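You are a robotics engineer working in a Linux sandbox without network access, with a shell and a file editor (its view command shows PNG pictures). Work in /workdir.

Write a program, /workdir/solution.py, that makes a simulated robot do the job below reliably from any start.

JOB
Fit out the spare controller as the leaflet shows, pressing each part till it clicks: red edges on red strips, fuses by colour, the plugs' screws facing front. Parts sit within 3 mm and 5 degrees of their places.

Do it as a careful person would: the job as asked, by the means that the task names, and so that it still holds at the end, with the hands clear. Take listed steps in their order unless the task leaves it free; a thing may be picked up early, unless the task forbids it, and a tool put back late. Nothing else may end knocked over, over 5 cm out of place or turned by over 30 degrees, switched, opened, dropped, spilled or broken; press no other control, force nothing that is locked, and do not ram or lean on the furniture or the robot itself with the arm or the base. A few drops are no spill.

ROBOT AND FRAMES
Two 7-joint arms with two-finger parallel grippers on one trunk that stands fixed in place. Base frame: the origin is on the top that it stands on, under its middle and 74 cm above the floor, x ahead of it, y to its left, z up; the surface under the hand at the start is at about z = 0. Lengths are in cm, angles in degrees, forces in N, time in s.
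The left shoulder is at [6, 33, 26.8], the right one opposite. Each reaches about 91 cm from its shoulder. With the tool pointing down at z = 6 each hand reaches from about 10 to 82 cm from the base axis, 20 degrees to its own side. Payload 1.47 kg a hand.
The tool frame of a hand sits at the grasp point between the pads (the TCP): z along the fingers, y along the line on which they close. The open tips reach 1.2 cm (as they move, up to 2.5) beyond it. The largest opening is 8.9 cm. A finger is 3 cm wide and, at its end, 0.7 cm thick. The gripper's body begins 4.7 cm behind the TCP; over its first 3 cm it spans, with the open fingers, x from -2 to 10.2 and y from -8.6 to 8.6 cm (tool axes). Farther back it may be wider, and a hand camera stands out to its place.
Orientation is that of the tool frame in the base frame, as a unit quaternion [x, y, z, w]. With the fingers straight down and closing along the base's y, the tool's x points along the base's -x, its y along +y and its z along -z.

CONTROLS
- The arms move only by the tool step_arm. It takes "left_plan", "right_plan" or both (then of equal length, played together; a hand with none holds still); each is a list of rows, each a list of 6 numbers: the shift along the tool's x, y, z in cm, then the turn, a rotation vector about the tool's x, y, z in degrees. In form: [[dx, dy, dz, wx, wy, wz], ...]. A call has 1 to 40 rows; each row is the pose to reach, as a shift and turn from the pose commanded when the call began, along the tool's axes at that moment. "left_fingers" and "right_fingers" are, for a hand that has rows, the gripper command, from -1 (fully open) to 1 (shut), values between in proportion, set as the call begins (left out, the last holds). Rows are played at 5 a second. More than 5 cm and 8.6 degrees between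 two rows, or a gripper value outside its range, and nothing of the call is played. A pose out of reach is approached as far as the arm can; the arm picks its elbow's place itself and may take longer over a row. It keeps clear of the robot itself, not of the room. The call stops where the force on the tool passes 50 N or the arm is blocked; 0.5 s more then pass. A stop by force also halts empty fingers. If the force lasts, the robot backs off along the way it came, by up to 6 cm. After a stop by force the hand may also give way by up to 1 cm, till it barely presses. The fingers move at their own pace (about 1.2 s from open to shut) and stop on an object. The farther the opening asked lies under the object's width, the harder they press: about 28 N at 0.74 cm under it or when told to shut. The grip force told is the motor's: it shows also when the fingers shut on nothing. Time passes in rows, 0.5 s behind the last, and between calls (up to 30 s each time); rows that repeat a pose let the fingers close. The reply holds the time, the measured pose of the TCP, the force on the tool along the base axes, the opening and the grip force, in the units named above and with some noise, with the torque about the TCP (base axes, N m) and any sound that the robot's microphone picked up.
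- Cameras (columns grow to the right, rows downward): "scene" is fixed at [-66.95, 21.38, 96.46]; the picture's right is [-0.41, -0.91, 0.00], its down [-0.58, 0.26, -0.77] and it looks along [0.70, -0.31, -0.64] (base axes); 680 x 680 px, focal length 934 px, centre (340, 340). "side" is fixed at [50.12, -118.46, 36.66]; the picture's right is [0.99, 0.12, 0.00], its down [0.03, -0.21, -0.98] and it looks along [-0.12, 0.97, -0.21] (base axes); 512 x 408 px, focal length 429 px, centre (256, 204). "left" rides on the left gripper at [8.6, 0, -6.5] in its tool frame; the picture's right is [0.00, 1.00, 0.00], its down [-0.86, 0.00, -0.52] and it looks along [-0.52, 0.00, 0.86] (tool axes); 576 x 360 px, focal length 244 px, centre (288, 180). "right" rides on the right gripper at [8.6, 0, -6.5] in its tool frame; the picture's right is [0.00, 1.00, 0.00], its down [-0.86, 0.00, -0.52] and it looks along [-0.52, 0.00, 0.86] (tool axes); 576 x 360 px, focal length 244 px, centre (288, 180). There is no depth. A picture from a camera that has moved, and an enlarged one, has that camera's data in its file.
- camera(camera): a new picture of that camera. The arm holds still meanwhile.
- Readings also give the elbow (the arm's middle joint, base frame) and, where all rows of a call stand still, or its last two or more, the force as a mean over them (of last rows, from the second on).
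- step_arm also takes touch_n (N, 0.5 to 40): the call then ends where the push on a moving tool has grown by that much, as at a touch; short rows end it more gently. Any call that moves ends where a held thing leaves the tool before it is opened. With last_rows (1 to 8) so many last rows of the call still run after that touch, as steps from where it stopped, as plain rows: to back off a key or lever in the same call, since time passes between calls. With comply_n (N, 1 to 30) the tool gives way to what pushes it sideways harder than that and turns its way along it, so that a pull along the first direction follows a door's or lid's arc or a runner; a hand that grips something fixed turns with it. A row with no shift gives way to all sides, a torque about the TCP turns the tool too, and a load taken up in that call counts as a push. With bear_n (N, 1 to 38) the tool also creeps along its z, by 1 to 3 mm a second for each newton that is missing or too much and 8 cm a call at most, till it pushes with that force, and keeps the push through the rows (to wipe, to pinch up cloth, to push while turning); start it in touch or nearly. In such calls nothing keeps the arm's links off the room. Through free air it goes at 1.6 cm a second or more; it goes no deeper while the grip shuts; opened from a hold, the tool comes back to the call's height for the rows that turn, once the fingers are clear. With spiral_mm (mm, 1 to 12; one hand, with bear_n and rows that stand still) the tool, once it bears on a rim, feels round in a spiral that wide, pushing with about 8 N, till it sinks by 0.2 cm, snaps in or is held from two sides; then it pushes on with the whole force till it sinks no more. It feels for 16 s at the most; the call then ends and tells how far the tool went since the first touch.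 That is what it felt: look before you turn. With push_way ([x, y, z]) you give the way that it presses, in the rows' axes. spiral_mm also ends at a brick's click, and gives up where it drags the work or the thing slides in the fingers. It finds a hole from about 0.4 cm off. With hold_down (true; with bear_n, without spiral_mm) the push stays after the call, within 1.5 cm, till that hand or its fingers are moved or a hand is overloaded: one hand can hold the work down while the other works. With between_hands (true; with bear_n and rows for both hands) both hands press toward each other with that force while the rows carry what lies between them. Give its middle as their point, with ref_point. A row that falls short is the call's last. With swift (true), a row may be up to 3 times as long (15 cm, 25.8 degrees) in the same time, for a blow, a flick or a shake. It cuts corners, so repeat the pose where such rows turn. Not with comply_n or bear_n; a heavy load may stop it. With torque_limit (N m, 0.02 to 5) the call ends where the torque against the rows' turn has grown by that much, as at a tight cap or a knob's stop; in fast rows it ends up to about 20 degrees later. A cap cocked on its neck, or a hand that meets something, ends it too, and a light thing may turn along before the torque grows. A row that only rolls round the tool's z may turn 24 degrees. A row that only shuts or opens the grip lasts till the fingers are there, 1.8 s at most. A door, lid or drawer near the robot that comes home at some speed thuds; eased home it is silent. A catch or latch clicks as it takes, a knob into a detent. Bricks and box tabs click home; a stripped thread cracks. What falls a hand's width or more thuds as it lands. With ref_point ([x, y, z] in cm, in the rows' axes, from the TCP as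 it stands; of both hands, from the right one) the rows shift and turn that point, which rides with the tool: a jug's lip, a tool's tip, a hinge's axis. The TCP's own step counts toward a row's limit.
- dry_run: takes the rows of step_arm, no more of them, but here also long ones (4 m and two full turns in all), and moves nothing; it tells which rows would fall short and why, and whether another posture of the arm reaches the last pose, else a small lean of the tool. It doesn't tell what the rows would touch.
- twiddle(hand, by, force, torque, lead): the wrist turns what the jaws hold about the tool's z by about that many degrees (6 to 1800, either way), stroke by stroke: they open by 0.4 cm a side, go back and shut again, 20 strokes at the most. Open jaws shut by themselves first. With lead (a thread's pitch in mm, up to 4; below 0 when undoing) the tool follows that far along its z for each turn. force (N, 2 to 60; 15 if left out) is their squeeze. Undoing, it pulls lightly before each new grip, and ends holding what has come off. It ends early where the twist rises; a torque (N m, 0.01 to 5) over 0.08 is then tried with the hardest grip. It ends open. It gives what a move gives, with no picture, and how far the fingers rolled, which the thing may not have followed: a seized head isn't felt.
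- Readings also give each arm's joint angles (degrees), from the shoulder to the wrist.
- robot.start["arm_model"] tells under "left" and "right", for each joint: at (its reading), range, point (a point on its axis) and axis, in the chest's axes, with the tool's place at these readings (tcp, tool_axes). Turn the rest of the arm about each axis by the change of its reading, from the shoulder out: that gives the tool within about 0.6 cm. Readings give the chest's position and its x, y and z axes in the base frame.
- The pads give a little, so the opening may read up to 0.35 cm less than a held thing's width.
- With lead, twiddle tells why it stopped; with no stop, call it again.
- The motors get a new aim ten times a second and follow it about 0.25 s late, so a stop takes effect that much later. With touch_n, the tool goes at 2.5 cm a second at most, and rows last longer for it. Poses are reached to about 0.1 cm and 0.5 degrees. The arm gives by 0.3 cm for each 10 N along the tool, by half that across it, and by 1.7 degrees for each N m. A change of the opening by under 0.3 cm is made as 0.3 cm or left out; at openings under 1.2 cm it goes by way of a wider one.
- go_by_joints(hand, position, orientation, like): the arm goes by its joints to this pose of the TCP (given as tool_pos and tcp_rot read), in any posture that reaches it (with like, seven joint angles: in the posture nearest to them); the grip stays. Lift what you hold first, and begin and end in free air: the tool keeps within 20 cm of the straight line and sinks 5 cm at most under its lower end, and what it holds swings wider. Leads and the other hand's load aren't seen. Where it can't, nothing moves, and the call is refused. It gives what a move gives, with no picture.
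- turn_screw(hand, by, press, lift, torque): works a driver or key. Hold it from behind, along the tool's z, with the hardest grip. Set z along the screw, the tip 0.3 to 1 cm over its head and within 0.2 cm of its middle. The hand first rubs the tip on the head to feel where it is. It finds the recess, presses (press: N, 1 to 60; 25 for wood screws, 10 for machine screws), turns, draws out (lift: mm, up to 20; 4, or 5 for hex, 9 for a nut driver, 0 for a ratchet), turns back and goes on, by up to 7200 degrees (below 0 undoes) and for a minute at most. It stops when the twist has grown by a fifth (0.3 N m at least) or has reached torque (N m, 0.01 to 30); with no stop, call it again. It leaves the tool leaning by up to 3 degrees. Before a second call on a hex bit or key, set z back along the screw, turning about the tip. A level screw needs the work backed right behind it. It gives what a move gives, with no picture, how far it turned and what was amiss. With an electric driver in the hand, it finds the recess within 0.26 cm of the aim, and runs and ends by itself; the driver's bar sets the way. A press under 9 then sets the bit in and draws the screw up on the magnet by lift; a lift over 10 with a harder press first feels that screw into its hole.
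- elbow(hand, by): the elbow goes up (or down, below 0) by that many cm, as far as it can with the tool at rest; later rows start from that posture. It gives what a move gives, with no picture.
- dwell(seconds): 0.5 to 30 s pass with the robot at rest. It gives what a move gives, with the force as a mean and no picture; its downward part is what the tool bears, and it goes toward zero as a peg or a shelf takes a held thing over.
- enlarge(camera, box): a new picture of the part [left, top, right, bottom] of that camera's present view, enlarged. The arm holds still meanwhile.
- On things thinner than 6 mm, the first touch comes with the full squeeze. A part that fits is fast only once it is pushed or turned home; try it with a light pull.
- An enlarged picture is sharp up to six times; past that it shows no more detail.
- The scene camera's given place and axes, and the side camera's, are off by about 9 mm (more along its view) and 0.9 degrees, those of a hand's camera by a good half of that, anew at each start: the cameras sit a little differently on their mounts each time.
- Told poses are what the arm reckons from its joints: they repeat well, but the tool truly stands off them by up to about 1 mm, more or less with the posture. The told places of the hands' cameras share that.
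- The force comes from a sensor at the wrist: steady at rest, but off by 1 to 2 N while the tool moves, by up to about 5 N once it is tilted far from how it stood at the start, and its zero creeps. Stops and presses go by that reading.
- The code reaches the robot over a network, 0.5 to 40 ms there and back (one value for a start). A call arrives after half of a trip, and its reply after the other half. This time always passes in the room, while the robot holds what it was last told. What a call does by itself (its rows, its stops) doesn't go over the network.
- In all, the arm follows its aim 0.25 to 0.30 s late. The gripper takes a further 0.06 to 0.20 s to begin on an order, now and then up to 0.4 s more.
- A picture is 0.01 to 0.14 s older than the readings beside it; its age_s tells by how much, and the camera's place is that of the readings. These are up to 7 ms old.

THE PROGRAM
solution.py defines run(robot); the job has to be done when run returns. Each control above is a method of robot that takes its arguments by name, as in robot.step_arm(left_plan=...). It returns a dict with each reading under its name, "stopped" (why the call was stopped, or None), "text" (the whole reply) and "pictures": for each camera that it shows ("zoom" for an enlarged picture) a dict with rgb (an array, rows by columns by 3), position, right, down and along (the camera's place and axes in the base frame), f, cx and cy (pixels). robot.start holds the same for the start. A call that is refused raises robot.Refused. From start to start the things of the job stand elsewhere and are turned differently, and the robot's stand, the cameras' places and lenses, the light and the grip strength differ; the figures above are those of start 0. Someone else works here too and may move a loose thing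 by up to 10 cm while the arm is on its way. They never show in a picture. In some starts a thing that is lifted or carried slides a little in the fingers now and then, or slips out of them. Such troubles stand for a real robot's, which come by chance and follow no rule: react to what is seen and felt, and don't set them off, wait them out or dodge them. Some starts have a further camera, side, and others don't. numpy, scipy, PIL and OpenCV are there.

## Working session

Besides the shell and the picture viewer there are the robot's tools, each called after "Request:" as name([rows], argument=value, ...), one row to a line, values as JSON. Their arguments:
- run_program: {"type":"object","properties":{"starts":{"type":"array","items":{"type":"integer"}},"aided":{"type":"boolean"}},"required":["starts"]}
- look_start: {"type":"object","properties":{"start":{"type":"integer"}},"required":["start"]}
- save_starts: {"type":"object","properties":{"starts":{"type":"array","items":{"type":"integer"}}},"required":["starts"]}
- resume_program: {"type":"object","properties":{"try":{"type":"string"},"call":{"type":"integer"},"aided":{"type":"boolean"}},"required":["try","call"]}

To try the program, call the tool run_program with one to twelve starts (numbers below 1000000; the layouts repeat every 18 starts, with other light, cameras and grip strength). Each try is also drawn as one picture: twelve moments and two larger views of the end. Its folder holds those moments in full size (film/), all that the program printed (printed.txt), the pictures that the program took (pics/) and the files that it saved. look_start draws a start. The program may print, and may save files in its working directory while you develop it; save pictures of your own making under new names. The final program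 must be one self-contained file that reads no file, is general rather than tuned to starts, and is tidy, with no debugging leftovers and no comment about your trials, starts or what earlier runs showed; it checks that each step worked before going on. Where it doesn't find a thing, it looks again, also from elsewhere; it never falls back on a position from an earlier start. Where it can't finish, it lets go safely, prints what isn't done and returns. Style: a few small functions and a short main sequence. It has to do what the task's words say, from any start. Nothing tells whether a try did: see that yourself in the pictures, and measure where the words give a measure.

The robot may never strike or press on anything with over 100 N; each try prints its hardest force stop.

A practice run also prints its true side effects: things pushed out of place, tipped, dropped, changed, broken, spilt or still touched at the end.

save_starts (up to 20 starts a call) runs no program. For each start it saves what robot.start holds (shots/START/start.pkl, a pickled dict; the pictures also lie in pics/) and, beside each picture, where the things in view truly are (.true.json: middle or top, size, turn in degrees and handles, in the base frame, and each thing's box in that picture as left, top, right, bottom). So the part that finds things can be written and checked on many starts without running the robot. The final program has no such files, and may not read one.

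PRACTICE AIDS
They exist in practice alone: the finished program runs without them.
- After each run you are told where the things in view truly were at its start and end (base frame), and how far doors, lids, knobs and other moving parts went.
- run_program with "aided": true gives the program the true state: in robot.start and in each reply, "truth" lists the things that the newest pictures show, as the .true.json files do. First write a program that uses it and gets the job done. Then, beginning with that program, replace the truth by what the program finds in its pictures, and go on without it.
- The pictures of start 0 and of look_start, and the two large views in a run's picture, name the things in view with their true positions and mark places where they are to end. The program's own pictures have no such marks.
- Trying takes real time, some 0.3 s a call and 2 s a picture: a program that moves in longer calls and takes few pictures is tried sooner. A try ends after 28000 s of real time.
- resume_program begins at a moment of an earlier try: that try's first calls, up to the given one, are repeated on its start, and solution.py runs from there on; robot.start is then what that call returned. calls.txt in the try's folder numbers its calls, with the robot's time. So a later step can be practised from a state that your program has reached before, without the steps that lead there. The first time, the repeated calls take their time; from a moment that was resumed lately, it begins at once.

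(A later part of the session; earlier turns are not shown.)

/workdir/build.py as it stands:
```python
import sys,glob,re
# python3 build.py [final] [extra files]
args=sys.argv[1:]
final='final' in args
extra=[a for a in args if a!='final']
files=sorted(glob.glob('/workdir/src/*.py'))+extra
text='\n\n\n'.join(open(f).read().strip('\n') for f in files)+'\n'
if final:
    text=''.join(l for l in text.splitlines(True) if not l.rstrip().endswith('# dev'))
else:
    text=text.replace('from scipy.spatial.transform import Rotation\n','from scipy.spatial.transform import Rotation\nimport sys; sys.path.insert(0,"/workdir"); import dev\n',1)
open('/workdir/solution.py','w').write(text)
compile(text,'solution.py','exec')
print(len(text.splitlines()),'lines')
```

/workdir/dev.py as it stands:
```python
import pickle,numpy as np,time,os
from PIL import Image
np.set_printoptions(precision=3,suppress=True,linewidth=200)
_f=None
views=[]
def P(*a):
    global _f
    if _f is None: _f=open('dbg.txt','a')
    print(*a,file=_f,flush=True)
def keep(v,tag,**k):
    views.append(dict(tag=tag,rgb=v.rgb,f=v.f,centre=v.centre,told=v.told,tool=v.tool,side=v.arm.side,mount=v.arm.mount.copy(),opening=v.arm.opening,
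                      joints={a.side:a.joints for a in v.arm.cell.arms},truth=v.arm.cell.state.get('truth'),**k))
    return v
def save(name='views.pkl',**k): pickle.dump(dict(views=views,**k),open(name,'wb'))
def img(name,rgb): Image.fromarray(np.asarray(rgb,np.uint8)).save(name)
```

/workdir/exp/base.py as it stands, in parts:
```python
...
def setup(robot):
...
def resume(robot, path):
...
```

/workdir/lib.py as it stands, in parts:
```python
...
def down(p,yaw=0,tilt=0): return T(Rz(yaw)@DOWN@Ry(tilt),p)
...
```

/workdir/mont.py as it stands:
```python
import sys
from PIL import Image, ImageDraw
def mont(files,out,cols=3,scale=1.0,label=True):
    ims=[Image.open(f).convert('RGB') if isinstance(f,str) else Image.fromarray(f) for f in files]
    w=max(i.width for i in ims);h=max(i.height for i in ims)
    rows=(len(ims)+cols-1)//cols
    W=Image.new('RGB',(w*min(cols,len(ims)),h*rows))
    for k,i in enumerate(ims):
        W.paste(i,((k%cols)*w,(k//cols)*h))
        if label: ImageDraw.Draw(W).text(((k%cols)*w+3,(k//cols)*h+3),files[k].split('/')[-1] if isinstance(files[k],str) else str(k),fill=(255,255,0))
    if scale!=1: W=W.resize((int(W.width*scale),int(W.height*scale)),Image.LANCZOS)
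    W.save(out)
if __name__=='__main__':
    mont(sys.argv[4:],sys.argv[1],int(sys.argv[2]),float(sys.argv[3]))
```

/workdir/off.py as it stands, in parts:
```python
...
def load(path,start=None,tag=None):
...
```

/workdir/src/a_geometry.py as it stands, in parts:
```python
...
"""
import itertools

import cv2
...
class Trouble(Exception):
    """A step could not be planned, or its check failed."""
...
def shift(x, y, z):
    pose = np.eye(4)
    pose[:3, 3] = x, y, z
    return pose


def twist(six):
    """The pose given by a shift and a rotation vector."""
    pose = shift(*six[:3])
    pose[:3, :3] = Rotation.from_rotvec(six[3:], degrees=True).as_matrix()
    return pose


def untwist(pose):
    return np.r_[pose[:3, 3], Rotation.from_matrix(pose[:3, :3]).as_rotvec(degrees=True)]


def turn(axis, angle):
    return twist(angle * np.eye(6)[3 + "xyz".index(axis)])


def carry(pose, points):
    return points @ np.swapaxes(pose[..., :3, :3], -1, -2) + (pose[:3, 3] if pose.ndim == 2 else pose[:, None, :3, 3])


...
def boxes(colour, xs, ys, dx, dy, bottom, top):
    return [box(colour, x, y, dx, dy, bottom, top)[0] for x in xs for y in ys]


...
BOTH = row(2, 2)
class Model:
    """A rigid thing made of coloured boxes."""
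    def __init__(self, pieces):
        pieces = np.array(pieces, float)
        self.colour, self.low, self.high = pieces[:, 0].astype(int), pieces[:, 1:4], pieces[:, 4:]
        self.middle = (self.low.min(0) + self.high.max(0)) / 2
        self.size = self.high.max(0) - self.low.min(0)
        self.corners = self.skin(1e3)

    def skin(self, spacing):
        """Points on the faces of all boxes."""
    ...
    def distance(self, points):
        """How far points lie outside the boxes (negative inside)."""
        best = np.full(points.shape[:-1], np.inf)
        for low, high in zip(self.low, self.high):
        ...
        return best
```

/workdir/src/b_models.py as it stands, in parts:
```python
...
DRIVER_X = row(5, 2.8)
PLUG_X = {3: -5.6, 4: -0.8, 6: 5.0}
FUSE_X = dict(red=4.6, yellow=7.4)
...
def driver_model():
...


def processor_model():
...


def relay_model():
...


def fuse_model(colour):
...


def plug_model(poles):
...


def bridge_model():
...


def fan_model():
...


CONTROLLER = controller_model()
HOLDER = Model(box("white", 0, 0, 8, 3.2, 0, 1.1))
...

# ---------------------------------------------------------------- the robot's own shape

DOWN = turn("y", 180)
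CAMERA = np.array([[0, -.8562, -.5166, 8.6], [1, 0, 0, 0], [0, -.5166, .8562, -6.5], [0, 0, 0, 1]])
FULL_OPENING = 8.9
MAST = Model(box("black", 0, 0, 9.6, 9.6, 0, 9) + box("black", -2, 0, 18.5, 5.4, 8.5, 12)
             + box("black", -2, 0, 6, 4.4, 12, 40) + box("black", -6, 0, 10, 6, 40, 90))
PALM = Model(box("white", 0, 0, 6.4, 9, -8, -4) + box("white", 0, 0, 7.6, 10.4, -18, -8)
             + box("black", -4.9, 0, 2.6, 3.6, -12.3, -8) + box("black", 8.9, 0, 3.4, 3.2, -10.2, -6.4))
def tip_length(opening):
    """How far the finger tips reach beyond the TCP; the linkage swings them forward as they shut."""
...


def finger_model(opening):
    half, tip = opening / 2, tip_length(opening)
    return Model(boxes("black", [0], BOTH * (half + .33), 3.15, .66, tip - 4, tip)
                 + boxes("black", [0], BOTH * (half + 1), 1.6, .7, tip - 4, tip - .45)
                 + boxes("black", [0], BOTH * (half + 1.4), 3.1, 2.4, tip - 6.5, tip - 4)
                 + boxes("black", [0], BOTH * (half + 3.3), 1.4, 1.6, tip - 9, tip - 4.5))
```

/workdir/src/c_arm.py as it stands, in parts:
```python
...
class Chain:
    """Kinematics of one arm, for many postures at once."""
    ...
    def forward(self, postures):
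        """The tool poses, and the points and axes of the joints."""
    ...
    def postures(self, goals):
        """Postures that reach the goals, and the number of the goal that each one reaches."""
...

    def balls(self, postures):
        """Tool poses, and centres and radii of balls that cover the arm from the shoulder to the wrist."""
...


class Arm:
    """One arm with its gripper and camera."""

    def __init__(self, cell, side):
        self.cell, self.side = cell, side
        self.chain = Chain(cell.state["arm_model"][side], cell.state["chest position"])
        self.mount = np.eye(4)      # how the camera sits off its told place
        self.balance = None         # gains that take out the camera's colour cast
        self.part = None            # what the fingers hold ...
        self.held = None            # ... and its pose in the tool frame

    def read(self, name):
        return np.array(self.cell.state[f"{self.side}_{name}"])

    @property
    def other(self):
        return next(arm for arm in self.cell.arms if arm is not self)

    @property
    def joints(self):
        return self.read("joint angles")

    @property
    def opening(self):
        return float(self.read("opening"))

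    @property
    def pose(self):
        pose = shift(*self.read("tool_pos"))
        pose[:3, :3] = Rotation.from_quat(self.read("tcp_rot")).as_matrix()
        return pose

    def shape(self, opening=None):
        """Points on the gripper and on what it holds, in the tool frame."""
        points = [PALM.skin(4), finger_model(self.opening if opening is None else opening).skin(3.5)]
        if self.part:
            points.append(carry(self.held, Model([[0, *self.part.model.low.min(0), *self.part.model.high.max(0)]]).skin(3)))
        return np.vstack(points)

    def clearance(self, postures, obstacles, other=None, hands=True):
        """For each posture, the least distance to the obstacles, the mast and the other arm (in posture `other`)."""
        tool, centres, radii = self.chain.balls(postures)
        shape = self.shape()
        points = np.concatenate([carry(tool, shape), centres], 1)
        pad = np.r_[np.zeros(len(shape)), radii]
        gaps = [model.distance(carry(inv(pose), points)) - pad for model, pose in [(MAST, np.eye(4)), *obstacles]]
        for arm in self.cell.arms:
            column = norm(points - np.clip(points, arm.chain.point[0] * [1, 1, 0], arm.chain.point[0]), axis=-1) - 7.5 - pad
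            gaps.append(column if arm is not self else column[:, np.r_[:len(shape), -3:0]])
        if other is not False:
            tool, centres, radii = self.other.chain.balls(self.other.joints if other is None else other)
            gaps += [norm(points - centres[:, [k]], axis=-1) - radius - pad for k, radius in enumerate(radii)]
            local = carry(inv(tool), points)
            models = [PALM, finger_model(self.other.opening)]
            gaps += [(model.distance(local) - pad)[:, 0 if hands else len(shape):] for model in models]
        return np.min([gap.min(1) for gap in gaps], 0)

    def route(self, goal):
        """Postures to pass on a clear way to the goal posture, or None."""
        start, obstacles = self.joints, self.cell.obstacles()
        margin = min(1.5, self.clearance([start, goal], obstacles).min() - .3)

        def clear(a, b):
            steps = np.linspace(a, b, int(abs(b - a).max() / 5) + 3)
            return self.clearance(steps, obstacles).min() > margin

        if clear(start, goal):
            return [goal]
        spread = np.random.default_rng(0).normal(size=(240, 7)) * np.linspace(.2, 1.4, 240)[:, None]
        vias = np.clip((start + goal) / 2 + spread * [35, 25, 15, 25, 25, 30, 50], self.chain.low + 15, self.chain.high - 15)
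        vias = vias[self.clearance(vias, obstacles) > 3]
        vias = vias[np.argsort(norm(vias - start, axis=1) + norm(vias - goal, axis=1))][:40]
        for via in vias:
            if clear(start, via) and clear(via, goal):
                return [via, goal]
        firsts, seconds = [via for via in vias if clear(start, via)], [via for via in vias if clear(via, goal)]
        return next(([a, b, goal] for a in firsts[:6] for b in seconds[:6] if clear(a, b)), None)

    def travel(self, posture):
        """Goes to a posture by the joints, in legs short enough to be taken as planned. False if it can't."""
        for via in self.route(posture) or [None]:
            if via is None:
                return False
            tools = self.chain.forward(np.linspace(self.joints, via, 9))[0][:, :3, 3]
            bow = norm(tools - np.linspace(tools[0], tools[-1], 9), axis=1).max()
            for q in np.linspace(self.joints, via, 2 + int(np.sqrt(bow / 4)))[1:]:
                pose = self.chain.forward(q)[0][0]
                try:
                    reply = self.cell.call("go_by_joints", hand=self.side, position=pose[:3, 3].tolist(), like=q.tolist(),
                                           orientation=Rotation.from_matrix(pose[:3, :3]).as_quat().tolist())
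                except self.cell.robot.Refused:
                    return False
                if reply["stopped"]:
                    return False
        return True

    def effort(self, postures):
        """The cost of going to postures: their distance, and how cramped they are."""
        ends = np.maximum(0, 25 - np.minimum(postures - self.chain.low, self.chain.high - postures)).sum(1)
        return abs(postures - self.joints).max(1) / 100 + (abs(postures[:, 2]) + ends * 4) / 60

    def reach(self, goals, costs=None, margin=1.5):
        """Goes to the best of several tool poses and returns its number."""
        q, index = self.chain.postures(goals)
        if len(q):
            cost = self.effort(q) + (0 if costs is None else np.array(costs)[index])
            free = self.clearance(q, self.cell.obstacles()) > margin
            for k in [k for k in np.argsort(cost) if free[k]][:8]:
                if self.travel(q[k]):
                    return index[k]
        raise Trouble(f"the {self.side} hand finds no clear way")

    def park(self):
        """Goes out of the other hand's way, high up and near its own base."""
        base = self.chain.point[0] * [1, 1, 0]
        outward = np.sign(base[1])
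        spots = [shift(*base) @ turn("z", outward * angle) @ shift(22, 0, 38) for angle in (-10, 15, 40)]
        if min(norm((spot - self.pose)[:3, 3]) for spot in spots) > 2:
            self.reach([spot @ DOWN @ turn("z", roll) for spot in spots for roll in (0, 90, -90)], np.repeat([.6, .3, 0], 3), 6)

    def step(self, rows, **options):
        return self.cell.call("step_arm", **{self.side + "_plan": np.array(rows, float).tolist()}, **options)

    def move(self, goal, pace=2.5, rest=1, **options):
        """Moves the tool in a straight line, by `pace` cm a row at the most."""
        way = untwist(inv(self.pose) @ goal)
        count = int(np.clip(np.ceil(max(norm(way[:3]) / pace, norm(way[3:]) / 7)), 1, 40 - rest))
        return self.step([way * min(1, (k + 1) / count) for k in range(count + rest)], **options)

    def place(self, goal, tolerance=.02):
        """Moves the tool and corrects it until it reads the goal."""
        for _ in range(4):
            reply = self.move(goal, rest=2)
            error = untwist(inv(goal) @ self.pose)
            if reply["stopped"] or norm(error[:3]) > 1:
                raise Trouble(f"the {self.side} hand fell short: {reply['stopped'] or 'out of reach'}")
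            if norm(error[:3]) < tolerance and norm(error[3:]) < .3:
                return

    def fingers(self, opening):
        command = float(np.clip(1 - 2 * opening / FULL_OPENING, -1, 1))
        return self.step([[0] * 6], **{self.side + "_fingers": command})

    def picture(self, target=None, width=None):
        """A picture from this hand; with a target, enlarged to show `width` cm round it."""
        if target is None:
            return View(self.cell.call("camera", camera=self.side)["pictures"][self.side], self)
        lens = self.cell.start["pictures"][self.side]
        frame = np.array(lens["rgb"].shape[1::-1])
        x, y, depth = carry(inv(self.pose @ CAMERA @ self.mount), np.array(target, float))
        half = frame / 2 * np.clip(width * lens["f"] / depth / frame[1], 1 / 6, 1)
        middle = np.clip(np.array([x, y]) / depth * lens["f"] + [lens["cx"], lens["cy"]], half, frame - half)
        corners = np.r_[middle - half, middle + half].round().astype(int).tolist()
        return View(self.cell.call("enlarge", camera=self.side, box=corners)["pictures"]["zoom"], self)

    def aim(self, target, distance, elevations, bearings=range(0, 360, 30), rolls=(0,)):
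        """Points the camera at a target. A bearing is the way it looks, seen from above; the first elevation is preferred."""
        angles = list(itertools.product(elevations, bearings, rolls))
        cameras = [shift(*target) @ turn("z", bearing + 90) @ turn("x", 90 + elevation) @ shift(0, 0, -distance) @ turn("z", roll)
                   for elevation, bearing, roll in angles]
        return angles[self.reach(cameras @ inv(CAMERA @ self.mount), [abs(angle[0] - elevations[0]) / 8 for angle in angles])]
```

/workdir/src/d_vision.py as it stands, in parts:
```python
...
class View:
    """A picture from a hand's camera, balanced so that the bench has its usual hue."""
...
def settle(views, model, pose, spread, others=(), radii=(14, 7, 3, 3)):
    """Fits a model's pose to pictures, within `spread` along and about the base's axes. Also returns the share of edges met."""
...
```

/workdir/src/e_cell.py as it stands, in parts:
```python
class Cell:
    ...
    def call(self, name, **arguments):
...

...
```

```bash
cd /workdir; cat runs/012_start0/pics/$(ls runs/012_start0/pics | grep json | tail -1); 
cat > exp/e3.py <<'E'
def experiment(robot):
    cell = resume(robot, '010_start0')
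    L, R = cell.arms
    rng = np.random.default_rng(0)
    for xy, yaw in (((0, 0), 90), ((6, 3), 0), ((-5, -4), 90)):
        goal = cell.board @ shift(*xy, 12) @ turn('z', yaw) @ DOWN
        goals = [goal, goal @ turn('z', 180)]
        c = goals[R.reach(goals)]
        dev.P('my fk', untwist(inv(c) @ R.pose))
        cell.call('go_by_joints', hand='right', position=c[:3, 3].tolist(), orientation=Rotation.from_matrix(c[:3, :3]).as_quat().tolist(), like=R.joints.tolist())
        dev.P('jump', untwist(inv(c) @ R.pose))
        E = []
        for k in range(8):
            d = np.r_[rng.normal(size=2) * .1, (-1) ** k * 1.2, rng.normal(size=3) * .5]
            R.step([d / 3, d * 2 / 3, d, d]); c = c @ twist(d)
            E.append(untwist(inv(c) @ R.pose))
        dev.P(np.array(E), np.mean(E, 0))
    p = robot.camera(camera='right')['pictures']['right']
    dev.P({k: v for k, v in p.items() if k != 'rgb'}, R.pose)
E
python3 build.py exp/base.py exp/tools.py exp/e3.py
```

```text
{"position": [11.09, -0.83, 19.77], "right": [0.4948, 0.869, -0.0083], "down": [0.4991, -0.2763, 0.8213], "along": [0.7114, -0.4105, -0.5704], "f": 1461.2, "cx": 288.0, "cy": 246.0, "age_s": 0.041}832 lines
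```

Request:
resume_program(try="010_start0", call=36)

```text
start 0: the program ran to its end; ended at 96 s after 31 calls; force stops 0; side effects: none; picture: runs/014_start0/film.png
truly, at the start (base frame, cm): stepper driver middle [27.2, -33.1, 0.7], turned 84.0 degrees; stepper driver middle [43.8, -23.6, 0.7], turned 151.0 degrees; stepper driver middle [22.8, -1.5, 0.7], turned 107.0 degrees; stepper driver middle [20.5, -27.1, 0.7], turned -97.0 degrees; stepper driver middle [20.3, 20.1, 0.7], turned 130.0 degrees; processor board middle [37.1, -7.0, 0.7], turned 48.0 degrees; relay middle [10.3, 2.7, 0.9], turned 160.0 degrees; red fuse middle [53.1, -37.1, 1.4], turned -74.0 degrees; yellow fuse middle [52.0, -33.2, 1.4], turned -74.0 degrees; small terminal plug middle [44.6, -29.8, 0.7], turned 1.0 degrees; medium terminal plug middle [43.1, -13.9, 1.1], turned -44.0 degrees; large terminal plug middle [47.9, -26.6, 1.1], turned -54.0 degrees; fan bridge middle [72.6, -30.2, 2.2], turned -107.0 degrees; fan middle [41.0, -37.4, 0.8], turned -138.0 degrees; controller leaflet middle [56.4, -1.9, 13.3], turned -54.0 degrees; fuse holder middle [52.5, -35.1, 0.6], turned -74.0 degrees
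truly, at the end (base frame, cm): stepper driver middle [27.2, -33.1, 0.7], turned 84.0 degrees; stepper driver middle [43.8, -23.6, 0.7], turned 151.0 degrees; stepper driver middle [22.8, -1.5, 0.7], turned 107.0 degrees; stepper driver middle [20.5, -27.1, 0.7], turned -97.0 degrees; stepper driver middle [20.3, 20.1, 0.7], turned 130.0 degrees; processor board middle [37.1, -7.0, 0.7], turned 48.0 degrees; relay middle [10.3, 2.7, 0.9], turned 160.0 degrees; red fuse middle [53.1, -37.1, 1.4], turned -74.0 degrees; yellow fuse middle [52.0, -33.2, 1.4], turned -74.0 degrees; small terminal plug middle [44.6, -29.8, 0.7], turned 1.0 degrees; medium terminal plug middle [43.1, -13.9, 1.1], turned -44.0 degrees; large terminal plug middle [47.9, -26.6, 1.1], turned -54.0 degrees; fan bridge middle [72.6, -30.2, 2.2], turned -107.0 degrees; fan middle [41.0, -37.4, 0.8], turned -138.0 degrees; controller leaflet middle [56.4, -1.9, 13.3], turned -54.0 degrees; fuse holder middle [52.5, -35.1, 0.6], turned -74.0 degrees
```

```bash
cd /workdir; d=$(ls -d runs/* | tail -1); echo $d; cat $d/dbg.txt $d/printed.txt
```

```text
runs/014_start0
my fk [ 0.042 -0.023 -0.019  0.141 -0.08  -0.143]
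jump [ 0.035 -0.016  0.001  0.142 -0.08  -0.037]
[[ 0.016  0.012 -0.009 -0.178 -0.133  0.231]
 [-0.005 -0.005  0.031  0.2   -0.048 -0.116]
 [ 0.028  0.007  0.011 -0.19  -0.101  0.004]
 [ 0.024 -0.039 -0.039 -0.013 -0.053  0.1  ]
 [-0.011 -0.031 -0.007  0.038  0.147  0.058]
 [-0.013  0.031  0.053 -0.137  0.111 -0.096]
 [ 0.015 -0.003  0.023 -0.057 -0.159 -0.203]
 [ 0.001 -0.036 -0.01   0.195 -0.117  0.184]] [ 0.007 -0.008  0.007 -0.018 -0.044  0.02 ]
my fk [ 0.017 -0.017  0.01  -0.08   0.209  0.064]
jump [-0.005  0.004  0.    -0.08   0.209 -0.085]
[[-0.005  0.015 -0.029 -0.003  0.126 -0.218]
 [ 0.027  0.04   0.03  -0.167  0.007  0.146]
 [-0.023  0.032  0.023  0.023  0.091 -0.085]
 [ 0.021  0.011 -0.006 -0.015 -0.066  0.259]
 [ 0.002  0.034 -0.015  0.112 -0.105  0.108]
 [ 0.016 -0.049 -0.009  0.294  0.082  0.226]
 [ 0.021  0.014  0.016  0.065  0.17  -0.166]
 [ 0.007 -0.006 -0.013  0.058  0.106 -0.184]] [ 0.008  0.011 -0.     0.046  0.051  0.011]
my fk [-0.005  0.028  0.048 -0.07  -0.168 -0.142]
jump [ 0.03   0.035  0.038 -0.07  -0.168 -0.036]
[[-0.023 -0.029  0.029 -0.175 -0.116 -0.013]
 [ 0.013 -0.005 -0.043  0.254  0.085  0.111]
 [-0.    -0.01   0.007  0.177 -0.04  -0.009]
 [ 0.032 -0.019 -0.008 -0.089  0.156  0.085]
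 [-0.034  0.059  0.004 -0.189  0.246 -0.198]
 [-0.047 -0.022  0.061 -0.05   0.31   0.064]
 [-0.016  0.035 -0.005  0.032  0.103 -0.284]
 [-0.046 -0.01   0.029 -0.046  0.279  0.102]] [-0.015 -0.     0.009 -0.011  0.128 -0.018]
{'position': array([ 29.73, -10.52,  18.04]), 'right': array([ 0.688, -0.725, -0.007]), 'down': array([-0.596, -0.571,  0.565]), 'along': array([-0.414, -0.384, -0.825]), 'f': 243.5, 'cx': 288.0, 'cy': 180.0, 'age_s': 0.046} [[  0.723   0.689  -0.045  23.2  ]
 [  0.688  -0.725  -0.033 -16.74 ]
 [ -0.055  -0.007  -0.998  12.05 ]
 [  0.      0.      0.      1.   ]]
```

```bash
cd /workdir; 
python3 - <<'E'
from off import *
cell,V,d=load('runs/010_start0');c2,V2,d=load('runs/008_start0');c3,V3,d=load('runs/012_start0')
E=np.array([untwist(inv(v.tool@CAMERA)@v.told) for v in V+V2+V3]);print(E.mean(0),E.std(0))
print(np.round(CAMERA@twist(E.mean(0)),4).tolist())
import pickle
st=pickle.load(open('shots/0/start.pkl','rb'));print(list(st))
E
python3 - <<'E'
s=open('/workdir/src/b_models.py').read()
a=s.index('CONTROLLER = ');b=s.index("# ---------------------------------------------------------------- the robot's own")
print(s[a:b])
E
```

```text
[ 0.004 -0.025 -0.017 -0.036 -0.03   0.04 ] [0.057 0.036 0.024 0.046 0.057 0.058]
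[[-0.0009, -0.8559, -0.5171, 8.6299], [1.0, -0.0007, -0.0005, 0.0043], [0.0001, -0.5171, 0.8559, -6.502], [0.0, 0.0, 0.0, 1.0]]
['stopped', 'text', 'time', 'left_tool_pos', 'left_tcp_rot', 'left_wrist_force', 'left_wrist_torque', 'left_opening', 'left_finger_force', 'left_joint angles', 'left_elbow', 'right_tool_pos', 'right_tcp_rot', 'right_wrist_force', 'right_wrist_torque', 'right_opening', 'right_finger_force', 'right_joint angles', 'right_elbow', 'chest position', 'chest axes', 'pictures', 'arm_model']
CONTROLLER = controller_model()
HOLDER = Model(box("white", 0, 0, 8, 3.2, 0, 1.1))
LEAFLET = Model(box("white", 0, 0, 42, 1, 0, 32.5))
LEAFLET_LEAN = turn("x", -35)
```

```bash
cd /workdir; 
python3 - <<'E'
from off import *
cell,V,d=load('runs/010_start0');c2,V2,d=load('runs/008_start0');c3,V3,d=load('runs/012_start0')
for v in V+V2+V3: print(v.arm.side,v.rec['tag'],untwist(inv(v.tool@CAMERA)@v.told))
E
```

```text
left calib [-0.023 -0.052 -0.023 -0.121 -0.049  0.09 ]
left calib [-0.036 -0.054 -0.006 -0.012  0.012  0.067]
left calib [ 0.04  -0.064 -0.057 -0.053 -0.085  0.1  ]
left calib [-0.009  0.018  0.017 -0.081  0.002  0.114]
left calib [ 0.    -0.013  0.032  0.022 -0.015 -0.037]
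right calib [ 0.007 -0.073 -0.057 -0.057  0.004 -0.033]
right calib [ 0.051 -0.105 -0.039 -0.077 -0.019  0.015]
right calib [ 0.068 -0.023 -0.023 -0.068 -0.085 -0.   ]
right calib [ 0.006  0.02  -0.029  0.066 -0.019  0.055]
right calib [-0.041  0.024  0.015 -0.058 -0.015  0.082]
right survey [ 0.049 -0.002 -0.016 -0.023 -0.041  0.007]
left survey [ 0.06   0.01  -0.02   0.013  0.004 -0.022]
left survey [ 0.026  0.008 -0.007 -0.043 -0.032  0.026]
left survey [ 0.016  0.007 -0.021  0.034 -0.077  0.026]
right survey [ 0.053  0.012 -0.    -0.06  -0.098  0.058]
right survey [ 0.02   0.04  -0.014  0.05   0.028  0.034]
right survey [ 0.06  -0.021 -0.034 -0.069 -0.002  0.12 ]
right part [-0.066 -0.002 -0.033  0.013  0.063  0.08 ]
right align [-0.084 -0.036 -0.032 -0.038 -0.008  0.126]
right align [-0.084 -0.041 -0.023 -0.041  0.002  0.113]
left align [ 0.126 -0.01   0.021 -0.028 -0.238 -0.137]
right align [-0.088 -0.048 -0.043 -0.035  0.022  0.051]
right align [-0.081 -0.042 -0.039 -0.029  0.018  0.055]
left align [ 0.055 -0.068  0.024 -0.088 -0.048  0.027]
right align [-0.073 -0.055 -0.048 -0.05  -0.062  0.007]
left align [ 0.059 -0.068  0.007 -0.114 -0.054  0.033]
```

```bash
cd /workdir; cat > t.py <<'E'
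from off import *
cell,V,d=load('runs/010_start0')
S=pickle.load(open('runs/010_start0/setup.pkl','rb'))
for a,(m,b) in zip(cell.arms,S['arms']): a.mount=m
rel=[inv(v.pose)@settle([v],CONTROLLER,S['board'],[1,1,1,2,2,2],radii=(8,4,3,3))[0] for v in V]
for mode in (0,1,.5,-1):
    told=[]
    for v in V:
        t=v.told.copy();t[:3,3]+=mode*((v.tool@CAMERA)[:3,3]-t[:3,3]);told.append(t)
    def misses(values):
        *mounts, board = values.reshape(3, 6)
        errors = [untwist(inv(S['board'] @ twist(board)) @ t @ twist(mounts[v.arm.side=='right']) @ p) for v,t,p in zip(V,told,rel)]
        return np.r_[np.ravel(errors / np.repeat([.05, .12], 3)), values / ([.5, .5, 1.5, .6, .6, .6] * 2 + [9, 9, 1, 1, 1, 9])]
    x=least_squares(misses,np.zeros(18)).x
    r=misses(x)[:-18].reshape(-1,6)*np.repeat([.05,.12],3)
    print(mode,r.std(0),x[:12],untwist(S['board']@twist(x[12:])))
    if mode==0: print(r)
E
python3 t.py
```

```text
0 [0.04  0.034 0.022 0.087 0.058 0.036] [ 0.019 -0.05   1.873 -0.045 -0.135  0.637  0.088  0.521 -0.981 -0.095  0.057  0.187] [ 29.338 -17.214   0.031  -0.158   0.087 -45.091]
[[-0.013  0.024  0.026  0.08   0.047 -0.034]
 [-0.041  0.043  0.02  -0.067 -0.009  0.037]
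 [-0.039  0.024  0.008 -0.011  0.09  -0.02 ]
 [-0.043  0.035 -0.028 -0.036  0.022  0.029]
 [-0.055  0.031 -0.042  0.11   0.083 -0.023]
 [ 0.059 -0.024  0.005 -0.003 -0.02  -0.034]
 [ 0.038 -0.014  0.012 -0.074 -0.025  0.01 ]
 [ 0.035 -0.028 -0.021  0.139 -0.074 -0.046]
 [ 0.037 -0.064  0.019 -0.162 -0.095  0.009]
 [ 0.022 -0.028  0.     0.024 -0.019  0.072]]
1 [0.063 0.032 0.018 0.087 0.058 0.036] [ 0.021 -0.099  1.896 -0.044 -0.137  0.639  0.093  0.469 -0.981 -0.095  0.057  0.186] [ 29.332 -17.267  -0.002  -0.158   0.087 -45.091]
0.5 [0.051 0.032 0.019 0.087 0.058 0.036] [ 0.02  -0.074  1.885 -0.045 -0.136  0.638  0.091  0.495 -0.981 -0.095  0.057  0.187] [ 29.335 -17.24    0.015  -0.158   0.087 -45.091]
-1 [0.023 0.04  0.029 0.087 0.058 0.036] [ 0.018 -0.001  1.85  -0.046 -0.134  0.635  0.083  0.572 -0.982 -0.095  0.057  0.189] [ 29.344 -17.161   0.064  -0.158   0.087 -45.09 ]
```

```bash
cd /workdir; 
python3 - <<'E'
s=open('src/b_models.py').read()
s=s.replace('[0, -.8562, -.5166, 8.6], [1, 0, 0, 0], [0, -.5166, .8562, -6.5]','[0, -.856, -.517, 8.62], [1, 0, 0, 0], [0, -.517, .856, -6.5]')
s=s.replace('''def finger_model(opening):
    half, tip = opening / 2, tip_length(opening)
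    return Model(boxes("black", [0], BOTH * (half + .33), 3.15, .66, tip - 4, tip)
''','''@functools.lru_cache
def finger_model(opening, travel=0):
    """Both fingers; `travel` adds the room that each sweeps as it shuts."""
    half, tip = opening / 2, tip_length(opening)
    return Model(boxes("black", [0], BOTH * (half + .33 - travel / 2), 3.1, .66 + travel, tip - 4, tip)
''')
open('src/b_models.py','w').write(s)
s=open('src/a_geometry.py').read()
s=s.replace("import itertools\n","import functools\nimport itertools\n")
s=s.replace('''        self.corners = self.skin(1e3)

    def skin''','''        self.corners = np.vstack([list(itertools.product(*zip(low, high))) for low, high in zip(self.low, self.high)])

    @functools.cached_property
    def hull(self):
        """One box round it all."""
        return Model([[0, *self.low.min(0), *self.high.max(0)]])

    @functools.lru_cache
    def skin''')
open('src/a_geometry.py','w').write(s)
E
cat > src/b_parts.py <<'E'
# ---------------------------------------------------------------- parts and ways to hold them

class Grip:
    """Fingers closing along the part's x or y on `width`, their tips at `tip`, leaning away from straight down."""

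    def __init__(self, axis, width, tip, lean=0, flip=0, cost=0):
        self.width, self.cost = width, cost
        self.tool = (shift(*tip) @ turn("z", 90 * (axis == "x")) @ turn("y", lean) @ DOWN @ turn("z", 180 * flip)
                     @ shift(0, 0, -tip_length(width)))


def top_grips(*ways):
    """Grips for fitting, from (axis, width, height of the tips), the best first."""
    return [Grip(axis, width, (0, 0, height), flip=flip, cost=k) for k, (axis, width, height) in enumerate(ways) for flip in (0, 1)]


def low_grips(ceiling, *ways):
    """Grips from the side or from below that leave the part free above `ceiling`, from (axis, width, reach past the middle)."""
    grips = []
    for (axis, width, reach), flip in itertools.product(ways, (0, 1)):
        grips.append(Grip(axis, width, (0, 0, ceiling), 180, flip, 1))
        for side, lean in itertools.product(BOTH, (90, 105)):
            tip = turn("z", 90 * (axis == "x")) @ shift(-side * reach, 0, ceiling) @ turn("y", side * lean) @ shift(side * 1.55, 0, 0)
            grips.append(Grip(axis, width, tip[:3, 3], side * lean, flip, (lean - 90) / 10))
    return grips


class Part:
    """A part: its seat on the controller, how deep it goes in, its ways to lie on the bench and to be held."""

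    def __init__(self, name, colour, model, seat, depth, rests, top, low, symmetry=1):
        self.name, self.colour, self.model, self.depth, self.top, self.low = name, colour, model, depth, top, low
        self.seats = [shift(*seat) @ turn("z", 360 * k / symmetry) for k in range(symmetry)]
        turns = [turn(axis, angle) for axis, angle in rests]
        self.rests = [shift(*-carry(t, model.middle)[:2], -carry(t, model.corners)[:, 2].min()) @ t for t in turns]
        self.fitted = False


def part_list():
    """The parts in the leaflet's order."""
    upright, upturned, sides = [("x", 0)], [("x", 180)], [("x", -90), ("x", 90), ("y", -90), ("y", 90)]
    parts = [Part(f"stepper driver {k + 1}", "blue", driver_model(), (x, .8, 1.47), .58,
                  [("y", -105), ("y", 105), ("x", -106), ("x", 106)] + upright + upturned,
                  top_grips(("y", 1.3, 1.15), ("y", 1.3, 1.5)), low_grips(1.2, ("y", 2.03, .5), ("x", 1.56, .7)))
             for k, x in enumerate(DRIVER_X)]
    parts.append(Part("processor board", "black", processor_model(), (-5.4, -4, 1.46), .59, upright + upturned,
                      top_grips(("x", 5.05, .42), ("y", 2.85, .66)), low_grips(1.1, ("y", 2.85, 0))))
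    parts.append(Part("relay", "orange", relay_model(), (.8, -4, 1.38), .82, sides + upright + upturned,
                      top_grips(("x", 2.27, 1.6), ("x", 2.27, 2.2), ("y", 1.72, 2.2)), low_grips(1.85, ("x", 2.27, .55), ("y", 1.72, .8))))
    for colour, x in FUSE_X.items():
        fuse = Part(f"{colour} fuse", colour, fuse_model(colour), (x, -4, 1.435), .655, [("y", -87)],
                    top_grips(("y", 1.85, .9), ("y", 1.85, 1.42), ("x", .5, .9)), low_grips(1.2, ("y", 1.8, .2)), symmetry=2)
        fuse.rests.append(shift(0, 0, .5))
        parts.append(fuse)
    for poles, x in PLUG_X.items():
        length = poles * .508
        parts.append(Part(f"{poles}-pole plug", "green", plug_model(poles), (x, 5, 1.32), .78, upright + sides + upturned,
                          top_grips(("x", length, 1.05), ("x", length, 1.52), ("y", 1.3, 1.05)),
                          low_grips(1.27, ("x", length, .4), ("y", 1.3, length / 2 - .3))))
    parts.append(Part("fan bridge", "white", bridge_model(), (0, .8, 1.3), .9, upright + upturned + sides[:1],
                      top_grips(("y", 4.82, 3.15)), [], symmetry=2))
    parts.append(Part("fan", "black", fan_model(), (0, .8, 5.1), .5, upright + upturned,
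                      top_grips(("x", 3.99, .7), ("y", 3.99, .7)), low_grips(1.2, ("x", 3.99, 0), ("y", 3.99, 0)), symmetry=4))
    return parts
E
python3 - <<'E'
s=open('/workdir/src/c_arm.py').read()
a=s.index('class Arm:')
s=s[:a]+'''class Arm:
    """One arm with its gripper and camera."""

    def __init__(self, cell, side):
        self.cell, self.side = cell, side
        self.chain = Chain(cell.state["arm_model"][side], cell.state["chest position"])
        self.base = self.chain.point[0] * [1, 1, 0]
        self.target = self.pose     # the pose last commanded, from which rows count
        self.mount = np.eye(4)      # how the camera sits off its told place
        self.balance = None         # gains that take out the camera's colour cast
        self.part = None            # what the fingers hold ...
        self.held = None            # ... and its pose in the tool frame

    def read(self, name):
        return np.array(self.cell.state[f"{self.side}_{name}"])

    @property
    def other(self):
        return next(arm for arm in self.cell.arms if arm is not self)

    @property
    def joints(self):
        return self.read("joint angles")

    @property
    def opening(self):
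        return float(self.read("opening"))

    @property
    def pose(self):
        pose = shift(*self.read("tool_pos"))
        pose[:3, :3] = Rotation.from_quat(self.read("tcp_rot")).as_matrix()
        return pose

    def clearance(self, postures, obstacles, other=None, opening=None):
        """For each posture, the least distance to the obstacles, the arms' bases and the other arm (in posture `other`)."""
        tool, centres, radii = self.chain.balls(postures)
        shape = [PALM.skin(4), finger_model(opening or self.opening).skin(3.5)]
        if self.part:
            shape.append(carry(self.held, self.part.model.hull.skin(3)))
        points = np.concatenate([carry(tool, np.vstack(shape)), centres], 1)
        pad = np.r_[np.zeros(points.shape[1] - len(radii)), radii]
        gaps = [model.distance(carry(inv(pose), points)) - pad for model, pose in obstacles]
        for arm in self.cell.arms:
            column = norm(points - np.clip(points, arm.base, arm.chain.point[0]), axis=-1) - 7.5 - pad
            gaps.append(column if arm is not self else np.delete(column, np.s_[-len(radii):-3], 1))
        if other is not False:
            tool, centres, radii = self.other.chain.balls(self.other.joints if other is None else other)
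            gaps += [norm(points - centres[:, [k]], axis=-1) - radius - pad for k, radius in enumerate(radii)]
            gaps += [model.distance(carry(inv(tool), points)) - pad for model in (PALM, finger_model(self.other.opening))]
        return np.min([gap.min(1) for gap in gaps], 0)

    def route(self, goal):
        """Postures to pass on a clear way to the goal posture, or None."""
        start, obstacles = self.joints, self.cell.obstacles()
        ends = self.clearance([start, goal], obstacles) - .3

        def clear(a, b):
            steps = np.linspace(a, b, int(abs(b - a).max() / 4) + 3)
            margin = np.min([end + abs(steps - q).max(1) / 15 for end, q in zip(ends, (start, goal))], 0)
            return (self.clearance(steps, obstacles) > np.minimum(margin, 2)).all()

        if clear(start, goal):
            return [goal]
        spread = np.random.default_rng(0).normal(size=(240, 7)) * np.linspace(.2, 1.4, 240)[:, None]
        middles = start + np.resize([.5, .2, .8], 240)[:, None] * (goal - start)
        vias = np.clip(middles + spread * [35, 25, 15, 25, 25, 30, 50], self.chain.low + 15, self.chain.high - 15)
        vias = vias[self.clearance(vias, obstacles) > 3]
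        firsts, lasts = [], []
        for via in vias[np.argsort(norm(vias - start, axis=1) + norm(vias - goal, axis=1))][:60]:
            there, on = clear(start, via), clear(via, goal)
            if there and on:
                return [via, goal]
            firsts, lasts = firsts + [via] * int(there), lasts + [via] * int(on)
        return next(([a, b, goal] for a in firsts[:6] for b in lasts[:6] if clear(a, b)), None)

    def travel(self, posture):
        """Goes to a posture by the joints, in legs short enough to be taken as planned. False if it can't."""
        vias = self.route(posture)
        for via in vias or []:
            tools = self.chain.forward(np.linspace(self.joints, via, 9))[0][:, :3, 3]
            bow = norm(tools - np.linspace(tools[0], tools[-1], 9), axis=1).max()
            for q in np.linspace(self.joints, via, 2 + int(np.sqrt(bow / 4)))[1:]:
                pose = self.chain.forward(q)[0][0]
                try:
                    reply = self.cell.call("go_by_joints", hand=self.side, position=pose[:3, 3].tolist(), like=q.tolist(),
                                           orientation=Rotation.from_matrix(pose[:3, :3]).as_quat().tolist())
                except self.cell.robot.Refused as refusal:
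                    dev.P('REFUSED', refusal)  # dev
                    return False
                self.target = self.pose if reply["stopped"] else pose
                self.check_hold()
                if reply["stopped"]:
                    dev.P('STOPPED', reply["stopped"])  # dev
                    return False
        return vias is not None

    def strain(self, postures):
        """How cramped postures are."""
        ends = np.maximum(0, 25 - np.minimum(postures - self.chain.low, self.chain.high - postures)).sum(1)
        return (abs(postures[:, 2]) + ends * 4) / 60

    def options(self, goals, costs=0, margin=1.5, other=None, opening=None):
        """The clear ways to stand at the goals, as (cost, number of the goal, posture), the cheapest first."""
        q, index = self.chain.postures(goals)
        if not len(q):
            return []
        room = self.clearance(q, self.cell.obstacles(), other, opening)
        cost = self.strain(q) + abs(q - self.joints).max(1) / 150 + np.resize(costs, len(goals))[index] + np.maximum(0, 3 - room) / 4
        return [(cost[k], index[k], q[k]) for k in np.argsort(cost) if room[k] > margin]

    def reach(self, goals, costs=0, margin=1.5):
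        """Goes to the best of several tool poses and returns its number."""
        for _, index, posture in self.options(goals, costs, margin)[:8]:
            if self.travel(posture):
                return index
        raise Trouble(f"the {self.side} hand finds no clear way")

    def park(self):
        """Goes out of the other hand's way, high up and near its own base."""
        spots = [shift(*self.base) @ turn("z", np.sign(self.base[1]) * angle) @ shift(22, 0, 38) for angle in (-10, 15, 40)]
        if min(norm((spot - self.pose)[:3, 3]) for spot in spots) > 2:
            self.reach([spot @ DOWN @ turn("z", roll) for spot in spots for roll in (0, 90, -90)], np.repeat([.6, .3, 0], 3), 6)

    def step(self, rows, **options):
        reply = self.cell.call("step_arm", **{self.side + "_plan": np.array(rows, float).tolist()}, **options)
        goal = self.target @ twist(rows[-1])
        lag = untwist(inv(goal) @ self.pose)
        if "spiral_mm" in options or norm(lag[:2]) > .25 or norm(lag[3:]) > 1.5:
            self.target = self.pose
        else:
            self.target = goal @ shift(0, 0, lag[2] * bool(reply["stopped"] or "bear_n" in options or abs(lag[2]) > .25))
        self.check_hold()
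        return reply

    def move(self, goal, pace=2.5, **options):
        """Moves the tool in a straight line, by `pace` cm a row at the most. False if it doesn't get there."""
        way = untwist(inv(self.target) @ goal)
        count = int(np.clip(np.ceil(max(norm(way[:3]) / pace, norm(way[3:]) / 7)), 1, 39))
        reply = self.step([way * min(1, (k + 1) / count) for k in range(count + 1)], **options)
        return not reply["stopped"] and norm((goal - self.pose)[:3, 3]) < .3

    def fingers(self, opening):
        self.step([[0] * 6], **{self.side + "_fingers": float(np.clip(1 - 2 * opening / FULL_OPENING, -1, 1))})

    def check_hold(self):
        if self.part and self.opening < .15:
            name, self.part = self.part.name, None
            raise Trouble(f"the {name} slipped out of the fingers")

    def picture(self, target=None, width=None):
        """A picture from this hand; with a target, enlarged to show `width` cm round it."""
        if target is None:
            return View(self.cell.call("camera", camera=self.side)["pictures"][self.side], self)
        lens = self.cell.start["pictures"][self.side]
        frame = np.array(lens["rgb"].shape[1::-1])
        x, y, depth = carry(inv(self.pose @ CAMERA @ self.mount), np.array(target, float))
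        half = frame / 2 * np.clip(width * lens["f"] / depth / frame[1], 1 / 6, 1)
        middle = np.clip(np.array([x, y]) / depth * lens["f"] + [lens["cx"], lens["cy"]], half, frame - half)
        corners = np.r_[middle - half, middle + half].round().astype(int).tolist()
        return View(self.cell.call("enlarge", camera=self.side, box=corners)["pictures"]["zoom"], self)

    def aim(self, target, distance, elevations, bearings=range(0, 360, 30), rolls=(0,)):
        """Points the camera at a target. A bearing is the way it looks, seen from above; the first elevation is preferred."""
        angles = list(itertools.product(elevations, bearings, rolls))
        cameras = [shift(*target) @ turn("z", bearing + 90) @ turn("x", 90 + elevation) @ shift(0, 0, -distance) @ turn("z", roll)
                   for elevation, bearing, roll in angles]
        return angles[self.reach(cameras @ inv(CAMERA @ self.mount), [abs(angle[0] - elevations[0]) / 8 for angle in angles])]
'''
open('/workdir/src/c_arm.py','w').write(s)
E
cat > src/e_cell.py <<'E'
# ---------------------------------------------------------------- the bench

class Cell:
    """The robot and what it knows of the bench."""

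    def __init__(self, robot):
        self.robot, self.start, self.state = robot, robot.start, dict(robot.start)
        self.arms = [Arm(self, side) for side in ("left", "right")]
        self.parts = part_list()
        self.board = None                   # the controller's pose
        self.tall = [(MAST, np.eye(4))]     # tall things, as (model, pose)
        self.sightings = []

    def call(self, name, **arguments):
        reply = getattr(self.robot, name)(**arguments)
        self.state.update(reply)
        dev.trace(name, arguments, reply)  # dev
        return reply

    def assembly(self):
        """The controller and the parts fitted so far, as (model, pose)."""
        return [(CONTROLLER, self.board)] + [(part.model, self.board @ part.seats[0]) for part in self.parts if part.fitted]

    def obstacles(self):
        """What a travelling arm keeps clear of."""
        fitted = [(model.hull, pose) for model, pose in self.assembly()[-2:]] if self.board is not None else []
        return [(LITTER, np.eye(4)), *self.tall, *fitted]
E
cat >> dev.py <<'E'
def trace(name,a,r):
    extra=[l for l in r['text'].splitlines() if not l.startswith(('left','right','chest','time','truth','picture','Picture'))] if name in('step_arm','go_by_joints') else []
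    if extra: P('   ~',name,'t=%.1f'%r['time'],[e[:110] for e in extra])
E
sed -i 's/^HOLDER = .*/&\nLITTER = Model(box("table", 0, 0, 400, 400, -10, 4.4))     # the layer in which loose parts may lie/' src/b_models.py
```

```text
(no output)
```

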